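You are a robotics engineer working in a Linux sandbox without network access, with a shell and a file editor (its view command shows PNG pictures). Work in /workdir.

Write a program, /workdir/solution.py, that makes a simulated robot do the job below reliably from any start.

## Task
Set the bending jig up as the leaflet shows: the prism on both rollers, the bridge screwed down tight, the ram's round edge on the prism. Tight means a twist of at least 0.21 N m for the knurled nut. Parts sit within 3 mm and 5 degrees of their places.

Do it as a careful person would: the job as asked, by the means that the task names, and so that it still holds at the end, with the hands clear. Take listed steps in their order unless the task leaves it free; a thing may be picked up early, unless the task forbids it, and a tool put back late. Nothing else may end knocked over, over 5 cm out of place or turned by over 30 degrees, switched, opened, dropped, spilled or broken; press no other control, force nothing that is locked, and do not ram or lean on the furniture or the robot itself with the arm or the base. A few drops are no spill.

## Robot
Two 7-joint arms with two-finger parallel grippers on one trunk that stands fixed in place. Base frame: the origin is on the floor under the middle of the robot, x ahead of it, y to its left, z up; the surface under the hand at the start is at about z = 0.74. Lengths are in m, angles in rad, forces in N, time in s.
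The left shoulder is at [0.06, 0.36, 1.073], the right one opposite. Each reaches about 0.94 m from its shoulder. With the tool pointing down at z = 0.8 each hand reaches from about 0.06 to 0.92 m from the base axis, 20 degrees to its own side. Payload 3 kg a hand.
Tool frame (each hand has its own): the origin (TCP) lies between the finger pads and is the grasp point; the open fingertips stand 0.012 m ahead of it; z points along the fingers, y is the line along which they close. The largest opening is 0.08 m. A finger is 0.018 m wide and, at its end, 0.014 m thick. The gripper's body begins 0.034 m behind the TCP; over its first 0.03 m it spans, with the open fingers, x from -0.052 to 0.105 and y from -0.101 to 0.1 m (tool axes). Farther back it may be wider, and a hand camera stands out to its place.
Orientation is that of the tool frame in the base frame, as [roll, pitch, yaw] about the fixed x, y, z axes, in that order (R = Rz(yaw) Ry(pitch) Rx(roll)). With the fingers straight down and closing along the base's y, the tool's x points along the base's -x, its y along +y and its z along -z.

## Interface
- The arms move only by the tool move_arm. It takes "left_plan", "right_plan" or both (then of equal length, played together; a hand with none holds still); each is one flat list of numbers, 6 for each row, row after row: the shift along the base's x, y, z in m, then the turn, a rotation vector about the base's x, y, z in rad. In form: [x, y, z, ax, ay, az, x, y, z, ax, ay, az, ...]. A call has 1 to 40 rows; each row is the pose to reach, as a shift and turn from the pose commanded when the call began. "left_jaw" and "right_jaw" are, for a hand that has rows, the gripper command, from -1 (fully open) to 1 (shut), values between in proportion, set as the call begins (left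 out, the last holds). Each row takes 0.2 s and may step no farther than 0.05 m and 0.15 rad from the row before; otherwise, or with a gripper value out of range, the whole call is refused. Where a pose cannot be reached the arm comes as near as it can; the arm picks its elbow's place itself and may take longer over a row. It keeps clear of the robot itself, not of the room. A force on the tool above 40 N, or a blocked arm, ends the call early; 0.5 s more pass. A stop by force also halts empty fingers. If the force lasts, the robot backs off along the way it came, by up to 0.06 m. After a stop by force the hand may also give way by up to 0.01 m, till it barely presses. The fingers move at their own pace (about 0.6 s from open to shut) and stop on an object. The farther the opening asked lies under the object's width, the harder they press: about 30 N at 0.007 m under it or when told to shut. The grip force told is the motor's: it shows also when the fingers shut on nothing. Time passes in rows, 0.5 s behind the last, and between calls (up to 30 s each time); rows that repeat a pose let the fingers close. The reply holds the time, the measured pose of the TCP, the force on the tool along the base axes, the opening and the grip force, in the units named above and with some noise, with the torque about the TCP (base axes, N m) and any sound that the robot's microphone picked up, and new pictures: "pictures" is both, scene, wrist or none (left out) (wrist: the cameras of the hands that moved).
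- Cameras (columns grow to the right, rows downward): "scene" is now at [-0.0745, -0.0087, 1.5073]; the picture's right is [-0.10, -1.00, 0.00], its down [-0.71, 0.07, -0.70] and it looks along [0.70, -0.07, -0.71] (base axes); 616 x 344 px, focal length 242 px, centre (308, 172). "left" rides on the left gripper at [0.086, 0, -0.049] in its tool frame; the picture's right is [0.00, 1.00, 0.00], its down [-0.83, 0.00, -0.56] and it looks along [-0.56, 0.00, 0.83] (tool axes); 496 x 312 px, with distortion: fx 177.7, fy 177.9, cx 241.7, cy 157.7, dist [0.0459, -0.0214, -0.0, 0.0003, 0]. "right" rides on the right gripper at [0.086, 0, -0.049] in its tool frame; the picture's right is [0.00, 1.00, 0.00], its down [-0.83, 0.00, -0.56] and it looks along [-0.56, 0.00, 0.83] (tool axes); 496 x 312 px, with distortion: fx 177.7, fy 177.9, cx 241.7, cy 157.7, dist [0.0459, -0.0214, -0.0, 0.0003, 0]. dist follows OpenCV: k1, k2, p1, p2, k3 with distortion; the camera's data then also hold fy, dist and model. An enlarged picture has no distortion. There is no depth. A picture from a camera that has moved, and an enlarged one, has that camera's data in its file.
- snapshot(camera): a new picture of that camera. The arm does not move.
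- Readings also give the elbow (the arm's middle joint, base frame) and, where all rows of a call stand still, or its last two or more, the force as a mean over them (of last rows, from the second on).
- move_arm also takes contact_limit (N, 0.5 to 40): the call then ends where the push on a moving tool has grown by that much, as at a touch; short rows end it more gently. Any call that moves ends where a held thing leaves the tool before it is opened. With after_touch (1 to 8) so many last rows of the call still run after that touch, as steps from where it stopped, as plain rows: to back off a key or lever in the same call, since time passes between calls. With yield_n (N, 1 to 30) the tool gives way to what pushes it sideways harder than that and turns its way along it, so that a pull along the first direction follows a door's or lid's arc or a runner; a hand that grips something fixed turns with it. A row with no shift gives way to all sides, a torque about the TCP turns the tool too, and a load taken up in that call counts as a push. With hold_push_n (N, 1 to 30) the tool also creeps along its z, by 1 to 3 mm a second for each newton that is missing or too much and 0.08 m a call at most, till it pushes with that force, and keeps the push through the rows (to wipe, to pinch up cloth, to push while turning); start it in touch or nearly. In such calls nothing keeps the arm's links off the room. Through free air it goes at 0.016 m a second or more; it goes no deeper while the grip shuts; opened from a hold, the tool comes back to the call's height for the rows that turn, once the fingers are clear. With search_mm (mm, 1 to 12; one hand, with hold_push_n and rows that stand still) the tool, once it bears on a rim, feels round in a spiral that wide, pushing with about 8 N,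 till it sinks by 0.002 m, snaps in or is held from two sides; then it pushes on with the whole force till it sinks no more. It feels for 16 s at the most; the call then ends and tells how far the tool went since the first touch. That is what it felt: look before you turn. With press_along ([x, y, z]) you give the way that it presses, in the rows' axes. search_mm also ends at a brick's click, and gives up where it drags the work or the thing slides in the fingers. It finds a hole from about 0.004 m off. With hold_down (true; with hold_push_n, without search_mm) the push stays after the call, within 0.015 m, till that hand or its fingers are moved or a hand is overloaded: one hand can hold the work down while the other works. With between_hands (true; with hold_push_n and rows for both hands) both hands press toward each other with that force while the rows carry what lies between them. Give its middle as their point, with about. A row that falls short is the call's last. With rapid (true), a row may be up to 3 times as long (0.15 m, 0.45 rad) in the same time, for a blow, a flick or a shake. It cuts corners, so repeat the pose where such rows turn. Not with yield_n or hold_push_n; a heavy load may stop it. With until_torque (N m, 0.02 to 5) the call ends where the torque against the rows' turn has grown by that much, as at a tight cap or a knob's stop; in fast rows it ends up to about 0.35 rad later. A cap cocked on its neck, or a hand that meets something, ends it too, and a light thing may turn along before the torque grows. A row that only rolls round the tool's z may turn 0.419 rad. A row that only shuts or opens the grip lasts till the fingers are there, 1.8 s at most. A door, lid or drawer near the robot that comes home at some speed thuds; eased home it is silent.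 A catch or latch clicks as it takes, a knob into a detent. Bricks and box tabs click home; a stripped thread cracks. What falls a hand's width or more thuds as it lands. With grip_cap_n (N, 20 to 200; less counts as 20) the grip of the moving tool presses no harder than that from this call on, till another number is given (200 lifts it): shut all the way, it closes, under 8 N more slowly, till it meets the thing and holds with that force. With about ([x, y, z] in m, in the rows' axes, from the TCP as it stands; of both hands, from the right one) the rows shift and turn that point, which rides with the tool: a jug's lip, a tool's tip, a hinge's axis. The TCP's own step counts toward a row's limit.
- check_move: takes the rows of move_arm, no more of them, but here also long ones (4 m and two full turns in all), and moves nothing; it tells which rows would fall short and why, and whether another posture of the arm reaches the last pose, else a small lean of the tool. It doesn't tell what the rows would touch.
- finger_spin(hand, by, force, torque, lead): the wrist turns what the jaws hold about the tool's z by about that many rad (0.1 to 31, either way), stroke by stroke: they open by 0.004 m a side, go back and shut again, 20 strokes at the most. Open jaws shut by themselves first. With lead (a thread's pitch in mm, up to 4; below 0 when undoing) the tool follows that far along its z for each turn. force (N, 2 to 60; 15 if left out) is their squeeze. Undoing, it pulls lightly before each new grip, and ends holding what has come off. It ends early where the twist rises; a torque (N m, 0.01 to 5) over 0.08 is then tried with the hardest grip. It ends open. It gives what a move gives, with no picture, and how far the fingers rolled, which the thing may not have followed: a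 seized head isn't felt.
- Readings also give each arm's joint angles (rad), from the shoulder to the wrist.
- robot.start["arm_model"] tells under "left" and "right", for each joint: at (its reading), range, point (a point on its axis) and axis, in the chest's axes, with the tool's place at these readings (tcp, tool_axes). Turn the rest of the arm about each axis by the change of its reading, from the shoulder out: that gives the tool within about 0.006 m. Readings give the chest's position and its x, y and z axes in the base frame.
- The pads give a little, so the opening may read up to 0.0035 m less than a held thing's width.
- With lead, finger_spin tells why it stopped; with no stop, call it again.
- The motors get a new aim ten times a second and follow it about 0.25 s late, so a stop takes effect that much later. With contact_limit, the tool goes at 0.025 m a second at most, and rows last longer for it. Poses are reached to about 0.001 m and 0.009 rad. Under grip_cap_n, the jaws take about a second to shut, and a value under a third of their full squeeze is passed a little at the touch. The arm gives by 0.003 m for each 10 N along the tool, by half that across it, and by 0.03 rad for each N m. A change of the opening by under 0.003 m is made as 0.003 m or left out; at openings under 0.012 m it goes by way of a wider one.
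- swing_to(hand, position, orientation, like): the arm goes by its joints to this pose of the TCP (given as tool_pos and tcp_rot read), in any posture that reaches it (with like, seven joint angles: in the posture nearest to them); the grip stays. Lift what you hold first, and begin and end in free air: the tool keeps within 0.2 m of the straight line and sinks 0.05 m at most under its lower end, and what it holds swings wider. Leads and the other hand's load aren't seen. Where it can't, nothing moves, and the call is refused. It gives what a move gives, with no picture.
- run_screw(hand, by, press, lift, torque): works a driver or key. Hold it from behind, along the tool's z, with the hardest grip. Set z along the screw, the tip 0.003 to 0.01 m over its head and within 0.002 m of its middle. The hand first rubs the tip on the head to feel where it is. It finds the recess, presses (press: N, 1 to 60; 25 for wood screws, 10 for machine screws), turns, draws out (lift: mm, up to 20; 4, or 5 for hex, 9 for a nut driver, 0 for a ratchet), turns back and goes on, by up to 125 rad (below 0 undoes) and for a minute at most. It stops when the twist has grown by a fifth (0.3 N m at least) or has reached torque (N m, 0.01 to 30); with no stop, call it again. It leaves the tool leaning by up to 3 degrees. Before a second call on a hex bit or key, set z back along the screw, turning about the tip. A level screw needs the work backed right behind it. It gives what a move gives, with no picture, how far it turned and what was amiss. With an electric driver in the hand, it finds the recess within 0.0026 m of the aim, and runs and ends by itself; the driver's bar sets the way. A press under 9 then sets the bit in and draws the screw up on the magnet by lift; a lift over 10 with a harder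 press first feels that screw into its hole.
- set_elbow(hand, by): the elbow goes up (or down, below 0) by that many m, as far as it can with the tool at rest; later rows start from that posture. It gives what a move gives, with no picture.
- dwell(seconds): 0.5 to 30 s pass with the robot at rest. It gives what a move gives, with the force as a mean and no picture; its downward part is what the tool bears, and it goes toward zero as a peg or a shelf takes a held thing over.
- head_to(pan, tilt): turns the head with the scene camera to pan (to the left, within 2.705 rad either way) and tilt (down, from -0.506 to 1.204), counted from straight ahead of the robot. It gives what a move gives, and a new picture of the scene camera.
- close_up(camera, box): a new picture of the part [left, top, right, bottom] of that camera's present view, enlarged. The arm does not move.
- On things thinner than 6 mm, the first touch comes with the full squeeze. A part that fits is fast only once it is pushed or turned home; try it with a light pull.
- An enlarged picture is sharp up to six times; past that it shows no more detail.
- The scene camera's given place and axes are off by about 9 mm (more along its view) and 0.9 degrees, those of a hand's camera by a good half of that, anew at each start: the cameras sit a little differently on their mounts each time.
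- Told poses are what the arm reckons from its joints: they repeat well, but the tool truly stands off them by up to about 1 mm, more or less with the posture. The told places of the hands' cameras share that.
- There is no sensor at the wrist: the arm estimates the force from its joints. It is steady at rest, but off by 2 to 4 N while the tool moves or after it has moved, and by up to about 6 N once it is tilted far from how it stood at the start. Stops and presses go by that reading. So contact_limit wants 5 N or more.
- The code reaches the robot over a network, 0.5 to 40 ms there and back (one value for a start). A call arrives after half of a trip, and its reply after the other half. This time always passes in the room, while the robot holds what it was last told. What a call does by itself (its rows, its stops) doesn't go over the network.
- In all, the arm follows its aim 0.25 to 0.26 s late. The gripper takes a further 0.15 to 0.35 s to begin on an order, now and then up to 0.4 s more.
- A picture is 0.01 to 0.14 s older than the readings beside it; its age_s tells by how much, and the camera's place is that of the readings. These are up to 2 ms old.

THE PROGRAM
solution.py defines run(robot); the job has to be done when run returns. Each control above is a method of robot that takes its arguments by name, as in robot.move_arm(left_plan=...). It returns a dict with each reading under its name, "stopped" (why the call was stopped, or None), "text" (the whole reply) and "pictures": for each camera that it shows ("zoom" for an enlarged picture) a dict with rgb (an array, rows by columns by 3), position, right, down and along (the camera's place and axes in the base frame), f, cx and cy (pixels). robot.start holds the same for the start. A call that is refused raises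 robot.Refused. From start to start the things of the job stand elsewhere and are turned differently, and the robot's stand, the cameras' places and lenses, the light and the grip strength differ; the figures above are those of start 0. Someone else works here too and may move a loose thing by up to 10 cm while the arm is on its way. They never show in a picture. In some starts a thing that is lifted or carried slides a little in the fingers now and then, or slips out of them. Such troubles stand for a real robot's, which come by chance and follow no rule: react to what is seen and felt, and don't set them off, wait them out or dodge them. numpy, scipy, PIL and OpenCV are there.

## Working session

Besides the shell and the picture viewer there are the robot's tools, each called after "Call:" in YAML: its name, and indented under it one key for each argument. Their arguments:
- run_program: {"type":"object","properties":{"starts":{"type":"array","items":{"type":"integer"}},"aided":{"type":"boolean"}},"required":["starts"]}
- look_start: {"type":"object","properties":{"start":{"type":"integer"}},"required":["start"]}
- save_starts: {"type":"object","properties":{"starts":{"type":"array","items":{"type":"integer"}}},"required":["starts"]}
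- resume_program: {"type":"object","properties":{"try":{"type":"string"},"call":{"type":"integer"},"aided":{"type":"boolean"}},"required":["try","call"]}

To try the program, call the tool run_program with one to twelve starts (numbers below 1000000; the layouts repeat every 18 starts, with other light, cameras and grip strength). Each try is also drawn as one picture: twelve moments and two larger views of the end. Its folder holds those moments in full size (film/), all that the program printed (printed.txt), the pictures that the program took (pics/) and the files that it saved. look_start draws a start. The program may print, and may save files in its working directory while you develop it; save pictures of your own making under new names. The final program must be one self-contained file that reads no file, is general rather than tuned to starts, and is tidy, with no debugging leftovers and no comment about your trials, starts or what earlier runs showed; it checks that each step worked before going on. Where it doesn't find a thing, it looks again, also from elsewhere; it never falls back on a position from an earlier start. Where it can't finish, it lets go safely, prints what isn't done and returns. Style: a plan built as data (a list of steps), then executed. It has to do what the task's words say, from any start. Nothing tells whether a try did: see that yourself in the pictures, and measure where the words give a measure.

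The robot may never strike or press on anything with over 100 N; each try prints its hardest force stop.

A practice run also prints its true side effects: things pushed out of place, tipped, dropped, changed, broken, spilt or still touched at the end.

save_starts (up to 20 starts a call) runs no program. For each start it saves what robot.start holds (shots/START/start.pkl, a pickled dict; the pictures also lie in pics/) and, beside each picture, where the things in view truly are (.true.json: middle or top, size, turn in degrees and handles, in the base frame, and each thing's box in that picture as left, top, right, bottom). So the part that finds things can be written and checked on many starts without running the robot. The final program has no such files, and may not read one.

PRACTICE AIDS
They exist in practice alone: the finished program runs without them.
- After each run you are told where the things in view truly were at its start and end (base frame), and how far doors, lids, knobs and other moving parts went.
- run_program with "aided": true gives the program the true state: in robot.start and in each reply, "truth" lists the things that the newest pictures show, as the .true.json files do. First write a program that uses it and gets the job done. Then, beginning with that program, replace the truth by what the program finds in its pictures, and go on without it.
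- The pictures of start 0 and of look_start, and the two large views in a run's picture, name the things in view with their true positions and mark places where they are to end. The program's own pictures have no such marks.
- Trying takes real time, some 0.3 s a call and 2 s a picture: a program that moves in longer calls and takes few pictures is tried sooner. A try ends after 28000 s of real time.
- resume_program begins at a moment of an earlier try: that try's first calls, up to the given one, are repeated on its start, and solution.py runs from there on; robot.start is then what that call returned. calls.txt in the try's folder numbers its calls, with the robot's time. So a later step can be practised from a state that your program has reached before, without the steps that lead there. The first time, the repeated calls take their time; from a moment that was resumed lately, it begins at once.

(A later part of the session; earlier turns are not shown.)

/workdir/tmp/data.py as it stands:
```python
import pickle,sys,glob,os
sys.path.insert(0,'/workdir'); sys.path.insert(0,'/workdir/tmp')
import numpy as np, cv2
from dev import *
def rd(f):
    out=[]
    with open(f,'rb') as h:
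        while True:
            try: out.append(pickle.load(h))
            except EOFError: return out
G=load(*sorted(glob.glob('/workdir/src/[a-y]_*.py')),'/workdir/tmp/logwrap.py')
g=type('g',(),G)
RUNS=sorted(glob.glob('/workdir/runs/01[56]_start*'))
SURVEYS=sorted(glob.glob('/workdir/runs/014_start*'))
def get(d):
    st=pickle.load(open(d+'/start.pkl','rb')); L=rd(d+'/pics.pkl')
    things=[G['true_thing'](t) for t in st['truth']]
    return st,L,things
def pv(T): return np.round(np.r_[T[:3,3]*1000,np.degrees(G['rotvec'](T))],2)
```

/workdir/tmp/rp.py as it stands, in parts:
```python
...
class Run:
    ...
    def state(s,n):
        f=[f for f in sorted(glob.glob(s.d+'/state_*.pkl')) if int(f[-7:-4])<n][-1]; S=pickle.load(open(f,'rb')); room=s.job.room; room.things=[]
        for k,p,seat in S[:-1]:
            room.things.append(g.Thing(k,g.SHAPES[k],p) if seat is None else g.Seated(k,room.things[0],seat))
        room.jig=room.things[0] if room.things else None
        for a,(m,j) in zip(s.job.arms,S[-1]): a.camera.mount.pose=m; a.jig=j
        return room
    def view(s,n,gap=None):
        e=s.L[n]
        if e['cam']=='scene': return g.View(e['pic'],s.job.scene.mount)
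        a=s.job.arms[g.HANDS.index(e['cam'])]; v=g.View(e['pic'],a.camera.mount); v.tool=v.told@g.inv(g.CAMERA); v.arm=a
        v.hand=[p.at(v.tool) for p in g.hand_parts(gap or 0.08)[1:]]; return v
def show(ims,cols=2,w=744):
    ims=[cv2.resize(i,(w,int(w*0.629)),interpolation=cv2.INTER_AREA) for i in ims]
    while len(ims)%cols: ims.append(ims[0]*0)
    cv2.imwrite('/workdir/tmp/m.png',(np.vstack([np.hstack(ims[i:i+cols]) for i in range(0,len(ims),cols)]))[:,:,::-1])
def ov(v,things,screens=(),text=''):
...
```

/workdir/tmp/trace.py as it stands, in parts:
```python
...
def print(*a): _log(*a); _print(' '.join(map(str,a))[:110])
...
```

```bash
cd /workdir/tmp && cat > t9.py <<'E'
from rp import *
r=Run('020_start10'); ims=[]
for n,e in r.L.items():
    if e['tag']=='measure_load' or e['tag']=='take': print(n,e['tag'],e['pic']['f'],end=' | ')
room=r.state(30)
v=r.view(5); im=ov(v,v.hand)
ims=[im[380:560,230:480],im[380:560,520:770]]
ns=[n for n,e in r.L.items() if e['tag']=='take']
v=r.view(ns[0],0.03); ims.append(ov(v,v.hand))
v=r.view(ns[8],0.0476); ims.append(ov(v,v.hand))
show(ims)
E
OMP_NUM_THREADS=1 python3 t9.py
```

```text
30 take 577.2 | 34 take 577.2 | 53 take 581.1 | 57 take 577.2 | 79 take 300.3 | 83 take 300.3 | 102 take 623.0 | 106 take 612.2 | 126 take 758.3 | 130 take 758.3 | 215 take 836.8 | 219 take 829.1 | 304 take 527.0 | 308 take 523.9 | 
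```

View /workdir/tmp/m.png

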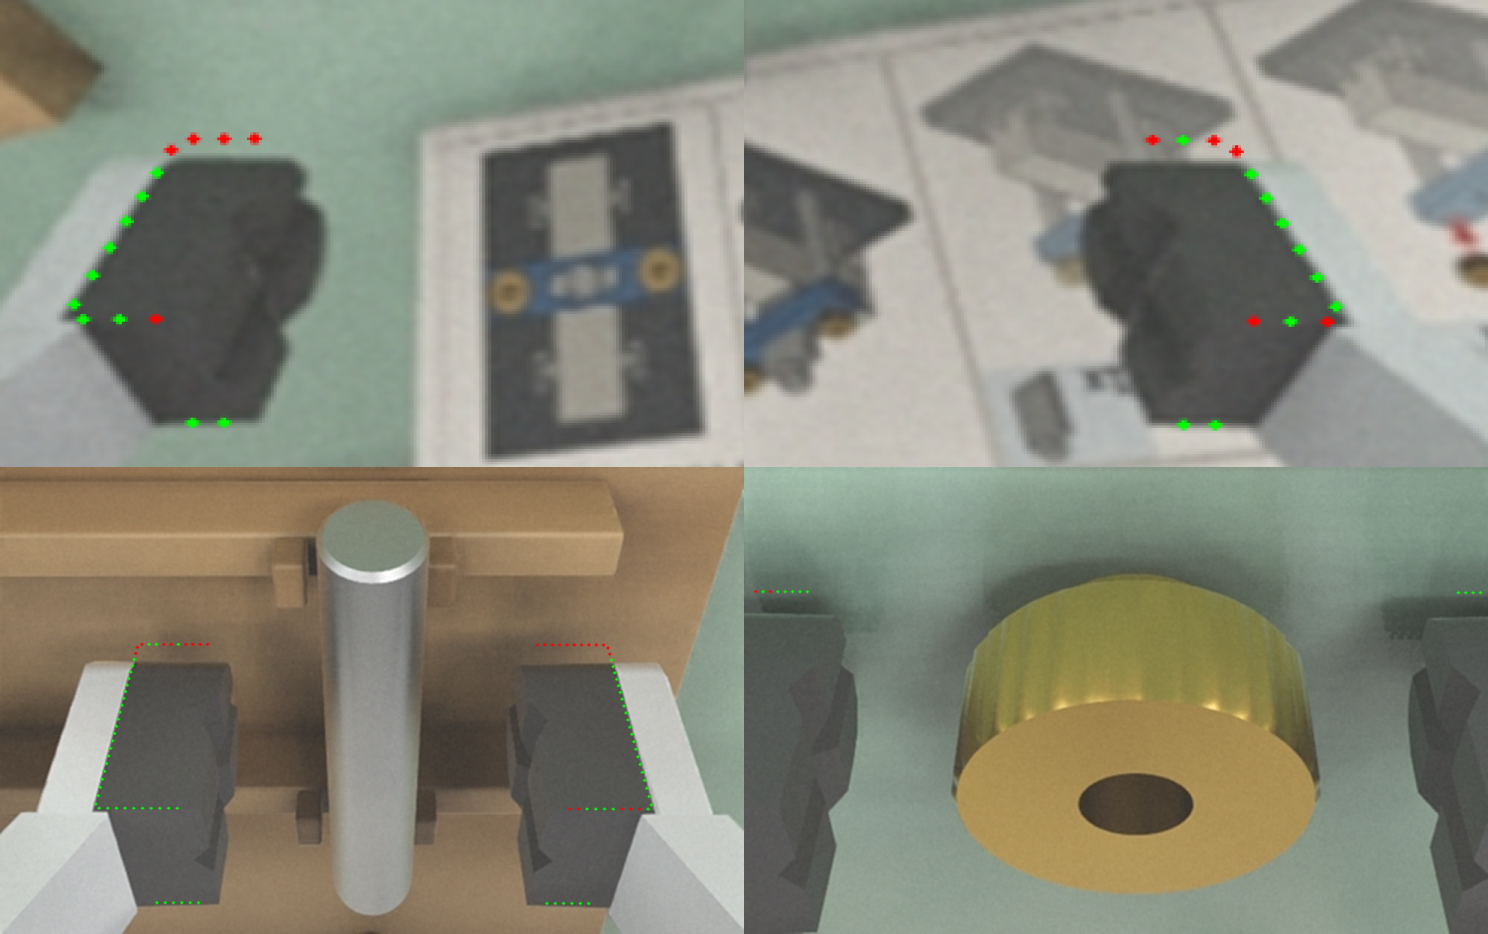

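```bash
cd /workdir; ls; ls tmp; wc -l src/*; cat dev.sh build.sh; cat src/a_geom.py src/b_models.py
```

```text
base_dev.py
build.sh
dev.py
dev.sh
exp.sh
mont.py
pics
runs
shots
solution.py
src
start0
tmp
a.out
c1.py
c2.py
c_bak.py
col.pkl
d1.out
d1.py
d2.py
d3.py
d4.py
d5.py
d6.py
d7.py
data.py
df.py
e1.py
e2.py
e3.py
e4.py
e5.py
ed.py
exp_base.py
fing.py
fing2.py
ims.pkl
jigfit.py
kin.py
kin2.py
kin3.py
lay.py
logwrap.py
m.png
m0.pkl
m2.png
mounts.pkl
mr0.pkl
odd.sh
p1.py
parts.py
pv.py
rp.py
s1.py
s2.py
setup.pkl
show.py
si.py
t1.py
t2.py
t3.py
t4.py
t5.py
t6.py
t7.py
t8.py
t9.py
trace.py
tri.py
v1.py
v2.py
w1.py
worlds.pkl
  451 src/a_geom.py
  149 src/b_models.py
  195 src/c_find.py
  297 src/d_arm.py
  193 src/e_choose.py
  209 src/f_look.py
  325 src/g_job.py
 1819 total
cd /workdir; cat src/[a-y]_*.py tmp/logwrap.py tmp/trace.py $1 > solution.py; python3 -c "import solution"
cd /workdir; cat src/[a-y]_*.py > solution.py; python3 -c "import solution"
import contextlib
import heapq
import itertools
from functools import cached_property, lru_cache
from typing import NamedTuple

import cv2
import numpy as np
from scipy.optimize import least_squares
from scipy.spatial import ConvexHull
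from scipy.spatial.transform import Rotation

HANDS = ("left", "right")
X, Y, Z = np.eye(3)
LEVEL = 0.74
RANGE = np.array([[0.2, -0.62], [1.12, 0.62]])
deg = np.radians


# ---------------------------------------------------------------- frames

def frame(p=(0, 0, 0), R=None):
    T = np.eye(4)
    T[:3, 3] = p
    if R is not None:
        T[:3, :3] = R
    return T


def rot(vector):
    return cv2.Rodrigues(np.asarray(vector, float))[0]


def rotvec(R):
    return Rotation.from_matrix(R[:3, :3]).as_rotvec()


def turn(axis, angle):
    return frame(R=rot(np.multiply(axis, angle)))


def shift(x=0.0, y=0.0, z=0.0):
    return frame((x, y, z))


def twist(v):
    return frame(v[:3], rot(v[3:]))


def inv(T):
    return frame(-T[:3, :3].T @ T[:3, 3], T[:3, :3].T)


def apply(T, points):
    return np.asarray(points, float) @ T[:3, :3].T + T[:3, 3]


def unit(v):
    return v / np.maximum(np.linalg.norm(v, axis=-1, keepdims=True), 1e-12)


def heading(v):
    return np.arctan2(v[1], v[0])


def angle_between(a, b):
    return np.arccos(np.clip(unit(a) @ unit(b), -1, 1))


def apart(A, B):
    """Distance and angle between two frames."""
    return np.linalg.norm(A[:3, 3] - B[:3, 3]), np.linalg.norm(rotvec(A[:3, :3] @ B[:3, :3].T))


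def between(A, B, s):
    w = rotvec(B[:3, :3] @ A[:3, :3].T)
    return frame(A[:3, 3] + s * (B[:3, 3] - A[:3, 3]), rot(s * w) @ A[:3, :3])


DOWN = frame(R=np.diag([-1.0, 1.0, -1.0]))


def tool_pose(p, yaw=0.0, lean=(0, 0, 0)):
    """The tool with its fingers down, leant by a rotation vector and then turned about the vertical."""
    return frame(p, rot(yaw * Z) @ rot(lean)) @ DOWN


def yaw_and_lean(T):
    R = (T @ DOWN)[:3, :3]
    lean = unit(np.cross(Z, R[:, 2])) * angle_between(Z, R[:, 2])
    yaw = heading((rot(-lean) @ R)[:, 0])
    return yaw, rot(-yaw * Z) @ lean


def line(A, B, step=0.04):
    distance, angle = apart(A, B)
    n = int(max(distance / step, angle / 0.13)) + 1
    return [between(A, B, (i + 1) / n) for i in range(n)]


def raised(T, z):
    return shift(z=z - T[2, 3]) @ T


# ---------------------------------------------------------------- shapes

def ring(radius, z, n=16):
    a = np.arange(n) * 2 * np.pi / n
    return np.c_[radius * np.cos(a), radius * np.sin(a), np.full(n, z)]


def corners(xs, ys, zs):
    return np.array(list(itertools.product(xs, ys, zs)), float)


class Shape:
    """Convex solids, which hide and collide, and the lines that a camera sees of them."""

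    def __init__(self):
        self.solids, self.tips, self.lines, self.seams, self.circles, self.cones = [], [], [], [], [], []

    def solid(self, points, drawn=True):
        hull = ConvexHull(points)
        _, first, face = np.unique(np.round(hull.equations, 5) + 0.0, axis=0, return_index=True,
                                   return_inverse=True)
        self.solids.append((hull.equations[first], hull.points[hull.simplices]))
        self.tips.append(hull.points[hull.vertices])
        for i, (corner, others) in enumerate(zip(hull.simplices, hull.neighbors)):
            for k, j in enumerate(others):
                ends, normals = hull.points[np.delete(corner, k)], hull.equations[[i, j], :3]
                if drawn and j > i and normals[0] @ normals[1] < 0.8:
                    self.lines.append(ends)
                elif drawn and j > i and normals[0] @ normals[1] < 0.999:
                    self.seams.append((ends, normals))
        return self

    def box(self, xs, ys, zs, drawn=True):
        return self.solid(corners(xs, ys, zs), drawn)

    def round(self, profile, at=np.eye(4), drawn=True, rims=None):
        """A convex solid of revolution about the z of `at`, from (radius, z) pairs."""
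        self.solid(apply(at, np.vstack([ring(r, z) for r, z in profile])), False)
        if drawn:
            self.circles += [(at, r, z) for i, (r, z) in enumerate(profile) if rims is None or i in rims]
            self.cones += [(at, a[0], a[1], b[1]) for a, b in zip(profile, profile[1:]) if a[0] == b[0]]
        return self

    def circle(self, radius, z, at=np.eye(4)):
        self.circles.append((at, radius, z))
        return self

    def polyline(self, points):
        self.lines += [np.array(pair, float) for pair in zip(points, points[1:])]
        return self

    @cached_property
    def vertices(self):
        return np.vstack(self.tips)

    @cached_property
    def bounds(self):
        return np.array([self.vertices.min(axis=0), self.vertices.max(axis=0)])

    @cached_property
    def middle(self):
        return self.bounds.mean(axis=0)

    @cached_property
    def hull(self):
        return corners(*self.bounds.T)

    @cached_property
    def planes(self):
        sizes = [len(p) for p, _ in self.solids]
        return np.vstack([p for p, _ in self.solids]), np.cumsum([0] + sizes[:-1])

    @cached_property
    def skin(self):
        """Points all over the surface."""
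        points, step = [], max(0.003, np.ptp(self.bounds, axis=0).max() / 50)
        for a, b, c in np.vstack([t for _, t in self.solids]):
            a, b, c = max(((a, b, c), (b, c, a), (c, a, b)), key=lambda t: -np.linalg.norm(t[1] - t[2]))
            nu, nv = (int(np.linalg.norm(d) / step * 1.5) + 2 for d in (b - a, c - b))
            u, v = np.mgrid[0:1:nu * 1j, 0:1:nv * 1j].reshape(2, -1, 1)
            points.append(a + u * (b - a) + u * v * (c - b))
        points = np.vstack(points)
        return np.vstack([self.vertices, points[np.unique(np.round(points / step), axis=0, return_index=True)[1]]])

    def distance(self, points):
        """A lower bound of each point's distance; below zero inside."""
        planes, starts = self.planes
        return np.maximum.reduceat(points @ planes[:, :3].T + planes[:, 3], starts, axis=1).min(axis=1)

    def hides(self, eye, points, inset=0.0004):
        """Which points have a solid between them and the eye."""
        planes, starts = self.planes
        near = planes[:, :3] @ eye + planes[:, 3] + inset
        far = points @ planes[:, :3].T + planes[:, 3] + inset
        t = near / np.where(near == far, 1e-12, near - far)
        enter = np.where(near > 0, np.where(far > 0, 2.0, t), 0.0)
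        leave = np.where((near <= 0) & (far > 0), t, 1.0)
        return (np.maximum.reduceat(enter, starts, axis=1) < np.minimum.reduceat(leave, starts, axis=1)).any(axis=1)

    def outline(self, eye, step):
        """Points and directions of the lines that are seen from the eye."""
        lines, points, ways = list(self.lines), [], []
        lines += [ends for ends, normals in self.seams if np.prod(normals @ (eye - ends[0])) < 0]
        for at, r, z0, z1 in self.cones:
            e = apply(inv(at), eye)
            spread = np.arccos(min(1.0, r / max(np.hypot(e[0], e[1]), 1e-9)))
            for a in (heading(e) - spread, heading(e) + spread):
                lines.append(apply(at, [[r * np.cos(a), r * np.sin(a), z] for z in (z0, z1)]))
        for a, b in lines:
            n = int(np.linalg.norm(b - a) / step)
            points.append(a + (b - a) * (np.arange(n)[:, None] + 0.5) / max(n, 1))
            ways.append(np.tile(unit(b - a), (n, 1)))
        for at, r, z in self.circles:
            rim = ring(r, z, max(6, int(2 * np.pi * r / step)))
            points.append(apply(at, rim))
            ways.append(unit(np.cross(Z, rim)) @ at[:3, :3].T)
        points, ways = np.vstack(points), np.vstack(ways)
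        seen = ~self.hides(eye, points) if self.solids else np.ones(len(points), bool)
        return points[seen], ways[seen]


# ---------------------------------------------------------------- pictures

class Mount:
    """How a camera truly sits, against its told place, and the tint that it gives the table."""

    def __init__(self):
        self.pose, self.table = np.eye(4), np.zeros(3)


class View:
    """A picture with its camera's geometry, and the means to enlarge it round some points."""

    def __init__(self, picture, mount, closer=None):
        self.rgb = np.asarray(picture["rgb"])
        self.smooth = cv2.GaussianBlur(self.rgb.astype(np.float32), (0, 0), 0.7)
        axes = np.column_stack([picture[k] for k in ("right", "down", "along")])
        self.told = frame(picture["position"], Rotation.from_matrix(axes).as_matrix())
        self.mount, self.tool, self.hand, self.closer = mount, None, [], closer
        self.focal = np.array([picture["f"], picture.get("fy", picture["f"])])
        self.centre = np.array([picture["cx"], picture["cy"]]) - 0.5
        self.dist = picture.get("dist", (0.0, 0.0))[:2]
        self.size = np.array(self.rgb.shape[1::-1])

    @property
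    def pose(self):
        return self.told @ self.mount.pose

    def project(self, points):
        q = apply(inv(self.pose), points)
        xy = q[..., :2] / np.maximum(q[..., 2:], 1e-3)
        r2 = np.minimum((xy ** 2).sum(axis=-1, keepdims=True), 3.0)
        return xy * (1 + self.dist[0] * r2 + self.dist[1] * r2 ** 2) * self.focal + self.centre

    def rays(self, pixels):
        bent = xy = (np.asarray(pixels, float) - self.centre) / self.focal
        for _ in range(6):
            r2 = np.minimum((xy ** 2).sum(axis=-1, keepdims=True), 3.0)
            xy = bent / (1 + self.dist[0] * r2 + self.dist[1] * r2 ** 2)
        return np.concatenate([xy, np.ones_like(xy[..., :1])], axis=-1) @ self.pose[:3, :3].T

    def on_level(self, pixels, z):
        rays, eye = self.rays(pixels), self.pose[:3, 3]
        return eye + rays * (z - eye[2]) / np.minimum(rays[..., 2:], -1e-3)

    def inside(self, pixels, border=2):
        return ((pixels > border) & (pixels < self.size - 1 - border)).all(axis=-1)

    def tints(self, pixels):
        """Red and blue against green, and brightness: all as logarithms, and against the table's."""
        light = np.log(self.sample(pixels) + 2)
        return light @ np.array([[1, 0, 1 / 3], [-1, -1, 1 / 3], [0, 1, 1 / 3]]) - self.mount.table

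    def pixel_size(self, point):
        return max(apply(inv(self.pose), point)[2], 0.03) / self.focal[0]

    def sample(self, pixels, image=None):
        flat = pixels.astype(np.float32).reshape(len(pixels), -1, 2)
        image = self.smooth if image is None else image
        values = cv2.remap(image, flat, None, cv2.INTER_LINEAR, borderMode=cv2.BORDER_REPLICATE)
        return values.reshape(pixels.shape[:-1] + image.shape[2:])


class Camera:
    def __init__(self, robot, name):
        self.robot, self.name, self.mount = robot, name, Mount()
        self.whole = View(robot.start["pictures"][name], self.mount)
        pixels = self.whole.project(corners(np.linspace(*RANGE[:, 0], 60), np.linspace(*RANGE[:, 1], 100), (LEVEL,)))
        tints = self.whole.tints(pixels[self.whole.inside(pixels)])
        pallor = tints[:, 0] + tints[:, 1]
        self.mount.table = np.median(tints[pallor < np.percentile(pallor, 15) + 0.05], axis=0)

    def take(self, points=None, told=None):
        """A new picture: all that the camera sees, or enlarged round the points."""
        if points is None:
            return View(self.robot.snapshot(camera=self.name)["pictures"][self.name], self.mount, self.take)
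        if told is not None:
            self.whole.told = told
        full = self.whole.size
        pixels = np.clip(self.whole.project(points), 0, full)
        size = full * np.clip(((np.ptp(pixels, axis=0) + 8) / full).max(), 1 / 5, 1)
        corner = np.clip((pixels.min(axis=0) + pixels.max(axis=0) - size) / 2, 0, full - size)
        box = [int(round(v)) for v in (*corner, *(corner + size))]
        return View(self.robot.close_up(camera=self.name, box=box)["pictures"]["zoom"], self.mount, self.take)


class Thing:
    def __init__(self, kind, shape, pose):
        self.kind, self.shape, self.pose = kind, shape, pose
        self.seat, self.views = None, []

    @property
    def place(self):
        return self.pose[:3, 3]

    @property
    def middle(self):
        return apply(self.pose, self.shape.middle)

    @property
    def hull(self):
        return apply(self.pose, self.shape.hull)

    @property
    def surroundings(self):
        return self.middle + 1.3 * (self.hull - self.middle)

    @property
    def bottom(self):
        return apply(self.pose, self.shape.vertices)[:, 2].min()

    def at(self, pose):
        return Thing(self.kind, self.shape, pose)

    def distance(self, points):
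        return self.shape.distance(apply(inv(self.pose), points))

    def hides(self, eye, points, inset=-0.001):
        back = inv(self.pose)
        return self.shape.hides(apply(back, eye), apply(back, points), inset)


class Seated(Thing):
    """A part that sits in the jig, and so goes with it."""

    def __init__(self, kind, jig, seat):
        self.kind, self.shape, self.jig, self.seat = kind, SHAPES[kind], jig, seat

    @property
    def pose(self):
        return self.jig.pose @ self.seat


class Edges:
    """A thing's lines in a view, and the picture's steps of colour across them."""

    def __init__(self, view, thing, reach, screens=(), spacing=5):
        self.view, self.thing = view, thing
        eye = view.pose[:3, 3]
        self.scale = view.pixel_size(thing.place)
        points, ways = thing.shape.outline(apply(inv(thing.pose), eye), spacing * self.scale)
        world = apply(thing.pose, points)
        pixels = view.project(world)
        along = view.project(apply(thing.pose, points + 1e-4 * ways)) - pixels
        keep = view.inside(pixels, 3) & (np.linalg.norm(along, axis=1) > 0.25e-4 / self.scale)
        if thing.kind == "ram":
            keep &= world[:, 2] > LEVEL + 0.008  # steel mirrors the table, so its lowest lines don't show
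        for screen in screens:
            if screen is not thing and keep.any():
                keep[keep] = ~screen.hides(eye, world[keep])
        self.points, self.pixels, along = points[keep], pixels[keep], unit(along[keep])
        self.normals = along[:, ::-1] * (1, -1)
        self.reach = int(np.clip(reach / self.scale, 3, 120))
        self.steps = np.zeros((0, 2 * self.reach + 1))
        if keep.any():
            across = np.arange(-self.reach - 1, self.reach + 2)[None, :, None] * self.normals[:, None]
            colour = sum(view.sample(self.pixels[:, None] + across + k * along[:, None]) for k in (-1.5, 0, 1.5)) / 3
            light = 40 + colour.mean(axis=2)
            change = np.linalg.norm(colour[:, 2:] - colour[:, :-2], axis=2) / light[:, 1:-1]
            self.steps = change / (change + 0.1)

    def offsets(self):
        """How far each line has moved across itself since the picture was sampled, in pixels."""
        moved = self.view.project(apply(self.thing.pose, self.points)) - self.pixels
        return (moved * self.normals).sum(axis=1)

    def nearest(self, offsets, width):
        """The likeliest step near each offset, and its weight."""
        s = self.steps
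        peak = (s[:, 1:-1] >= s[:, :-2]) & (s[:, 1:-1] > s[:, 2:]) & (s[:, 1:-1] > 0.25)
        bend = np.minimum(s[:, :-2] - 2 * s[:, 1:-1] + s[:, 2:], -1e-6)
        where = np.arange(1 - self.reach, self.reach) + np.clip(0.5 * (s[:, :-2] - s[:, 2:]) / bend, -0.5, 0.5)
        weight = peak * s[:, 1:-1] ** 2 / (1 + ((where - offsets[:, None]) / width) ** 2) ** 2
        best = np.arange(len(s)), weight.argmax(axis=1)
        return where[best], weight[best]

    def support(self):
        """The share of the lines that the picture bears out."""
        if not len(self.points):
            return 0.0
        offsets, width = self.offsets(), max(1.2, 0.0005 / self.scale)
        where, weight = self.nearest(offsets, width)
        return float(np.mean((weight > 0) & (np.abs(where - offsets) < width)))


class Freedom:
    """Ways in which a pose may change: twists in the frame `about`, scaled to what is expected."""

    def __init__(self, owner, spread, about=None):
        self.owner, self.first = owner, owner.pose.copy()
        self.about = self.first if about is None else about
        self.twists = np.diag(np.asarray(spread, float))[np.flatnonzero(spread)]
        self.value = np.zeros(len(self.twists))

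    def set(self, value):
        self.value = np.array(value, float)
        self.owner.pose = self.about @ twist(self.value @ self.twists) @ inv(self.about) @ self.first


def slopes(edges, freedoms):
    """The offsets of all lines, and how they change with each freedom."""
    base, columns = np.concatenate([e.offsets() for e in edges]), []
    for freedom in freedoms:
        value = freedom.value
        for step in 0.01 * np.eye(len(value)):
            freedom.set(value + step)
            columns.append((np.concatenate([e.offsets() for e in edges]) - base) / 0.01)
        freedom.set(value)
    return base, np.column_stack(columns)


def fit(pairs, freedoms, widths=(0.002, 0.001, 0.0005, 0.0003)):
    """Moves the poses till the lines of each (view, thing, screens) lie on the picture's; gives their support."""
    for width in widths:
        edges = [Edges(view, thing, 3 * width, screens) for view, thing, screens in pairs]
        used = [e for e in edges if len(e.points)]
        for _ in range(4 if used else 0):
            base, J = slopes(used, freedoms)
            parts = np.split(base, np.cumsum([len(e.points) for e in used])[:-1])
            found = [e.nearest(o, max(0.8, width / e.scale)) for e, o in zip(used, parts)]
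            where, weight = (np.concatenate(v) for v in zip(*found))
            value = np.concatenate([f.value for f in freedoms])
            JW = J.T * weight * 0.1
            value += np.linalg.solve(JW @ J + np.eye(len(value)), JW @ (where - base) - value)
            for f, v in zip(freedoms, np.split(value, np.cumsum([len(f.value) for f in freedoms])[:-1])):
                f.set(v)
    return [e.support() for e in edges]


# ---------------------------------------------------------------- the things of the job
# Each lies in its own frame with z up from its underside. The jig's x runs along the prism, its y along the bridge.

POST_Y, SPAN_X = 0.048, 0.05
ROLLER_Z, PRISM_Z, BRIDGE_Z, NUT_Z, RAM_Z, STUD_Z = 0.0348, 0.0445, 0.1043, 0.1223, 0.0845, 0.14
CAMERA = frame((0.086, 0, -0.0485), rot(-0.5975 * Y) @ rot(np.pi / 2 * Z))


def rectangle(x, y, z):
    return [(-x, -y, z), (x, -y, z), (x, y, z), (-x, y, z), (-x, -y, z)]


def jig_shape():
    s = Shape().box((-0.095, 0.095), (-0.065, 0.065), (0, 0.016))
    for k in (-1, 1):
        post, x = shift(y=k * POST_Y), k * SPAN_X
        s.round([(0.0089, 0.016), (0.0089, BRIDGE_Z)], post, rims=[1])
        s.round([(0.005, BRIDGE_Z), (0.005, 0.1213)], post, rims=[0])
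        s.round([(0.004, 0.1213), (0.004, 0.138), (0.003, STUD_Z)], post, rims=[2])
        s.box((x - 0.004, x + 0.004), (-0.024, 0.024), (0.016, 0.034))
        for j in (-1, 1):
            s.box((x - 0.011, x + 0.011), (j * 0.0308, j * 0.034), (0.016, 0.042))
            s.box((x - 0.011, x + 0.011), (j * 0.024, j * 0.0308), (0.016, 0.034))
            for i in (-1, 1):
                s.box((x + i * 0.0056, x + i * 0.011), (j * 0.024, j * 0.0308), (0.034, 0.042))
        for px, py in ((0.072, 0.024), (0.072, -0.024), (0.084, 0)):
            s.round([(0.003, 0.016), (0.003, 0.0527), (0.0012, 0.0543)], shift(k * px, py), rims=[1])
    return s


def board_shape():
    s = Shape().box((-0.07, 0.07), (-0.075, 0.075), (0, 0.0078))
    for y in (-0.057, -0.013):
        s.box((-0.055, 0.055), (y - 0.003, y + 0.003), (0.0078, 0.0157))
        for x in (-0.038, -0.022, 0.022, 0.038):
            s.box((x - 0.002, x + 0.002), (y - 0.003, y + 0.003), (0.0157, 0.02), drawn=False)
    for x in (-0.03, 0.03):
        s.round([(0.003, 0.0078), (0.003, 0.015)], shift(x, 0.045))
    return s


def bridge_shape():
    s = Shape().box((-0.016, 0.016), (-0.063, 0.063), (0, 0.018))
    for z in (0, 0.018):
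        s.polyline(rectangle(0.008, 0.0226, z)).circle(0.0054, z, shift(y=POST_Y)).circle(0.0054, z, shift(y=-POST_Y))
    return s


def ram_shape():
    nose = [(0.005 * np.cos(a), 0.005 - 0.005 * np.sin(a)) for a in np.linspace(0.2, np.pi / 2, 5)]
    side = [(k * x, z) for x, z in [(0.0068, 0.062), (0.0068, 0.012)] + nose for k in (-1, 1)]
    s = Shape().solid(np.array([(x, y, z) for x, z in side for y in (-0.0218, 0.0218)]))
    return s.round([(0.012, 0.062), (0.012, 0.0743), (0.009, 0.0773)])


def nut_shape():
    s = Shape().round([(0.0138, 0.005), (0.0138, 0.015)]).round([(0.008, 0), (0.008, 0.005)], rims=[0])
    return s.circle(0.0042, 0.015).circle(0.0042, 0)


SHAPES = {
    "jig": jig_shape(),
    "board": board_shape(),
    "holder": Shape().box((-0.025, 0.025), (-0.04, 0.04), (0, 0.028)).polyline(rectangle(0.008, 0.023, 0.028)),
    "leaflet": Shape().solid(np.vstack([corners((-0.21, 0.21), (-0.094, 0.094), (0,)),
                                        corners((-0.21, 0.21), (0,), (0.265,))])),
    "roller": Shape().round([(0.005, -0.03), (0.005, 0.03)], shift(z=0.005) @ turn(X, np.pi / 2)),
    "prism": Shape().box((-0.08, 0.08), (-0.02, 0.02), (0, 0.04)),
    "bridge": bridge_shape(),
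    "nut": nut_shape(),
    "ram": ram_shape(),
}


def body_shape():
    """The gripper without its fingers, in the tool's frame."""
    s = Shape().solid(np.vstack([corners((-0.016, 0.016), (-0.095, 0.095), (-0.034,)),
                                 corners((-0.02, 0.02), (-0.101, 0.101), (-0.04, -0.1))]), False)
    s.box((-0.052, -0.028), (-0.016, 0.016), (-0.081, -0.044), False)
    s.solid(apply(CAMERA, corners((-0.015, 0.015), (-0.014, 0.014), (-0.028, 0.002))), False)
    s.solid(np.vstack([corners((0.025,), (-0.006, 0.006), (-0.104, -0.088)),
                       corners((0.08,), (-0.006, 0.006), (-0.08, -0.064))]), False)
    s.round([(0.032, -0.11), (0.032, -0.09)], drawn=False).round([(0.045, -0.19), (0.045, -0.11)], drawn=False)
    return s.box((-0.022, 0.022), (-0.104, 0.104), (-0.14, -0.1), False)


@lru_cache(64)
def finger_shape(gap):
    """Both fingers at an opening; the lines are the dark pads' edges that the hand's camera sees."""
    s, g = Shape(), gap / 2
    for k in (-1, 1):
        s.box((-0.0088, 0.0088), (k * g, k * (g + 0.0142)), (-0.0055, 0.012), False)
        s.solid(np.vstack([corners((-0.0088, 0.0088), (k * (g + 0.007), k * (g + 0.0142)), (-0.0055,)),
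                           corners((-0.0105, 0.0105), (k * (g + 0.01), k * (g + 0.026)), (-0.023, -0.034))]), False)
        inner, outer = k * (g + 0.002), k * (g + 0.0097)
        s.polyline([(0.0088, inner, 0.012), (0.0088, outer, 0.012), (0.0088, outer, -0.0055), (0.0088, inner, -0.0055)])
        s.polyline([(-0.0088, inner, -0.0055), (-0.0088, k * (g + 0.007), -0.0055)])
    return s


BODY = body_shape()


class Handling(NamedTuple):
    """How a part is held and put in."""
    holds: list  # points between the pads, each with the line along which they close and the part's width there
    makeshifts: list  # more of them, only good for moving it on the table
    presses: list  # points over which fingertips may bear on it to slide it
    alike: list  # the turns that leave the part as it was
    back: float  # how far the tool's origin stays behind the point that is held
    entry: float  # how high over its seat it is clear of the jig
    release: float = 0.0  # how high over its seat it is let go
    press: float = 0.004  # how much farther the hand goes to feel it bear
    rest: float = 0.0  # how high over its seat it then stays

    @property
    def rise(self):
        return self.entry - self.release + 0.012


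def spins(axis, step, through=(0, 0, 0)):
    return np.array([frame(through) @ turn(axis, a) @ inv(frame(through)) for a in deg(np.arange(0, 360, step))])


def products(first, second):
    return (np.asarray(first)[:, None] @ np.asarray(second)[None]).reshape(-1, 4, 4)


HANDLING = {
    "roller": Handling(holds=[((0, 0, 0.005), T[:3, 0], 0.01) for T in spins(Y, 10)[:18]],
                       makeshifts=[((0, 0, 0.005), Y, 0.06)],
                       presses=[(0, 0, 0.005)], alike=products(spins(Z, 180), spins(Y, 10, (0, 0, 0.005))),
                       back=0.0085, entry=0.013),
    "prism": Handling(holds=[((x, 0, 0.02), Y, 0.04) for x in (-0.031, 0.031)], makeshifts=[((0, 0, 0.02), Y, 0.04)],
                      presses=corners((0, -0.045, 0.045), (0,), (0.02,)), alike=spins(Z, 180),
                      back=0.008, entry=0.016),
    "bridge": Handling(holds=[((0, y, 0.009), X, 0.032) for y in (0, -0.012, 0.012)],
                       makeshifts=[((0, y, 0.009), X, 0.032) for y in (-0.03, 0.03)],
                       presses=corners((0,), (-0.034, 0.034), (0.009,)), alike=spins(Z, 180),
                       back=0.007, entry=0.041),
    "nut": Handling(holds=[((0, 0, 0.01), T[:3, 0], 0.0276) for T in spins(Z, 15)[:12]], makeshifts=[],
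                    presses=[(0, 0, 0.01)], alike=spins(Z, 15),
                    back=0.005, entry=0.0225, release=0.0082, rest=0.0075),
    "ram": Handling(holds=[((0, 0, 0.0608), Y, 0.0436)], makeshifts=[((0, 0, z), Y, 0.0436) for z in (0.025, 0.042)],
                    presses=corners((0,), (0, -0.01, 0.01), (0.033,)), alike=spins(Z, 180),
                    back=0.0035, entry=0.044, release=0.0035, press=0.0),
}
```

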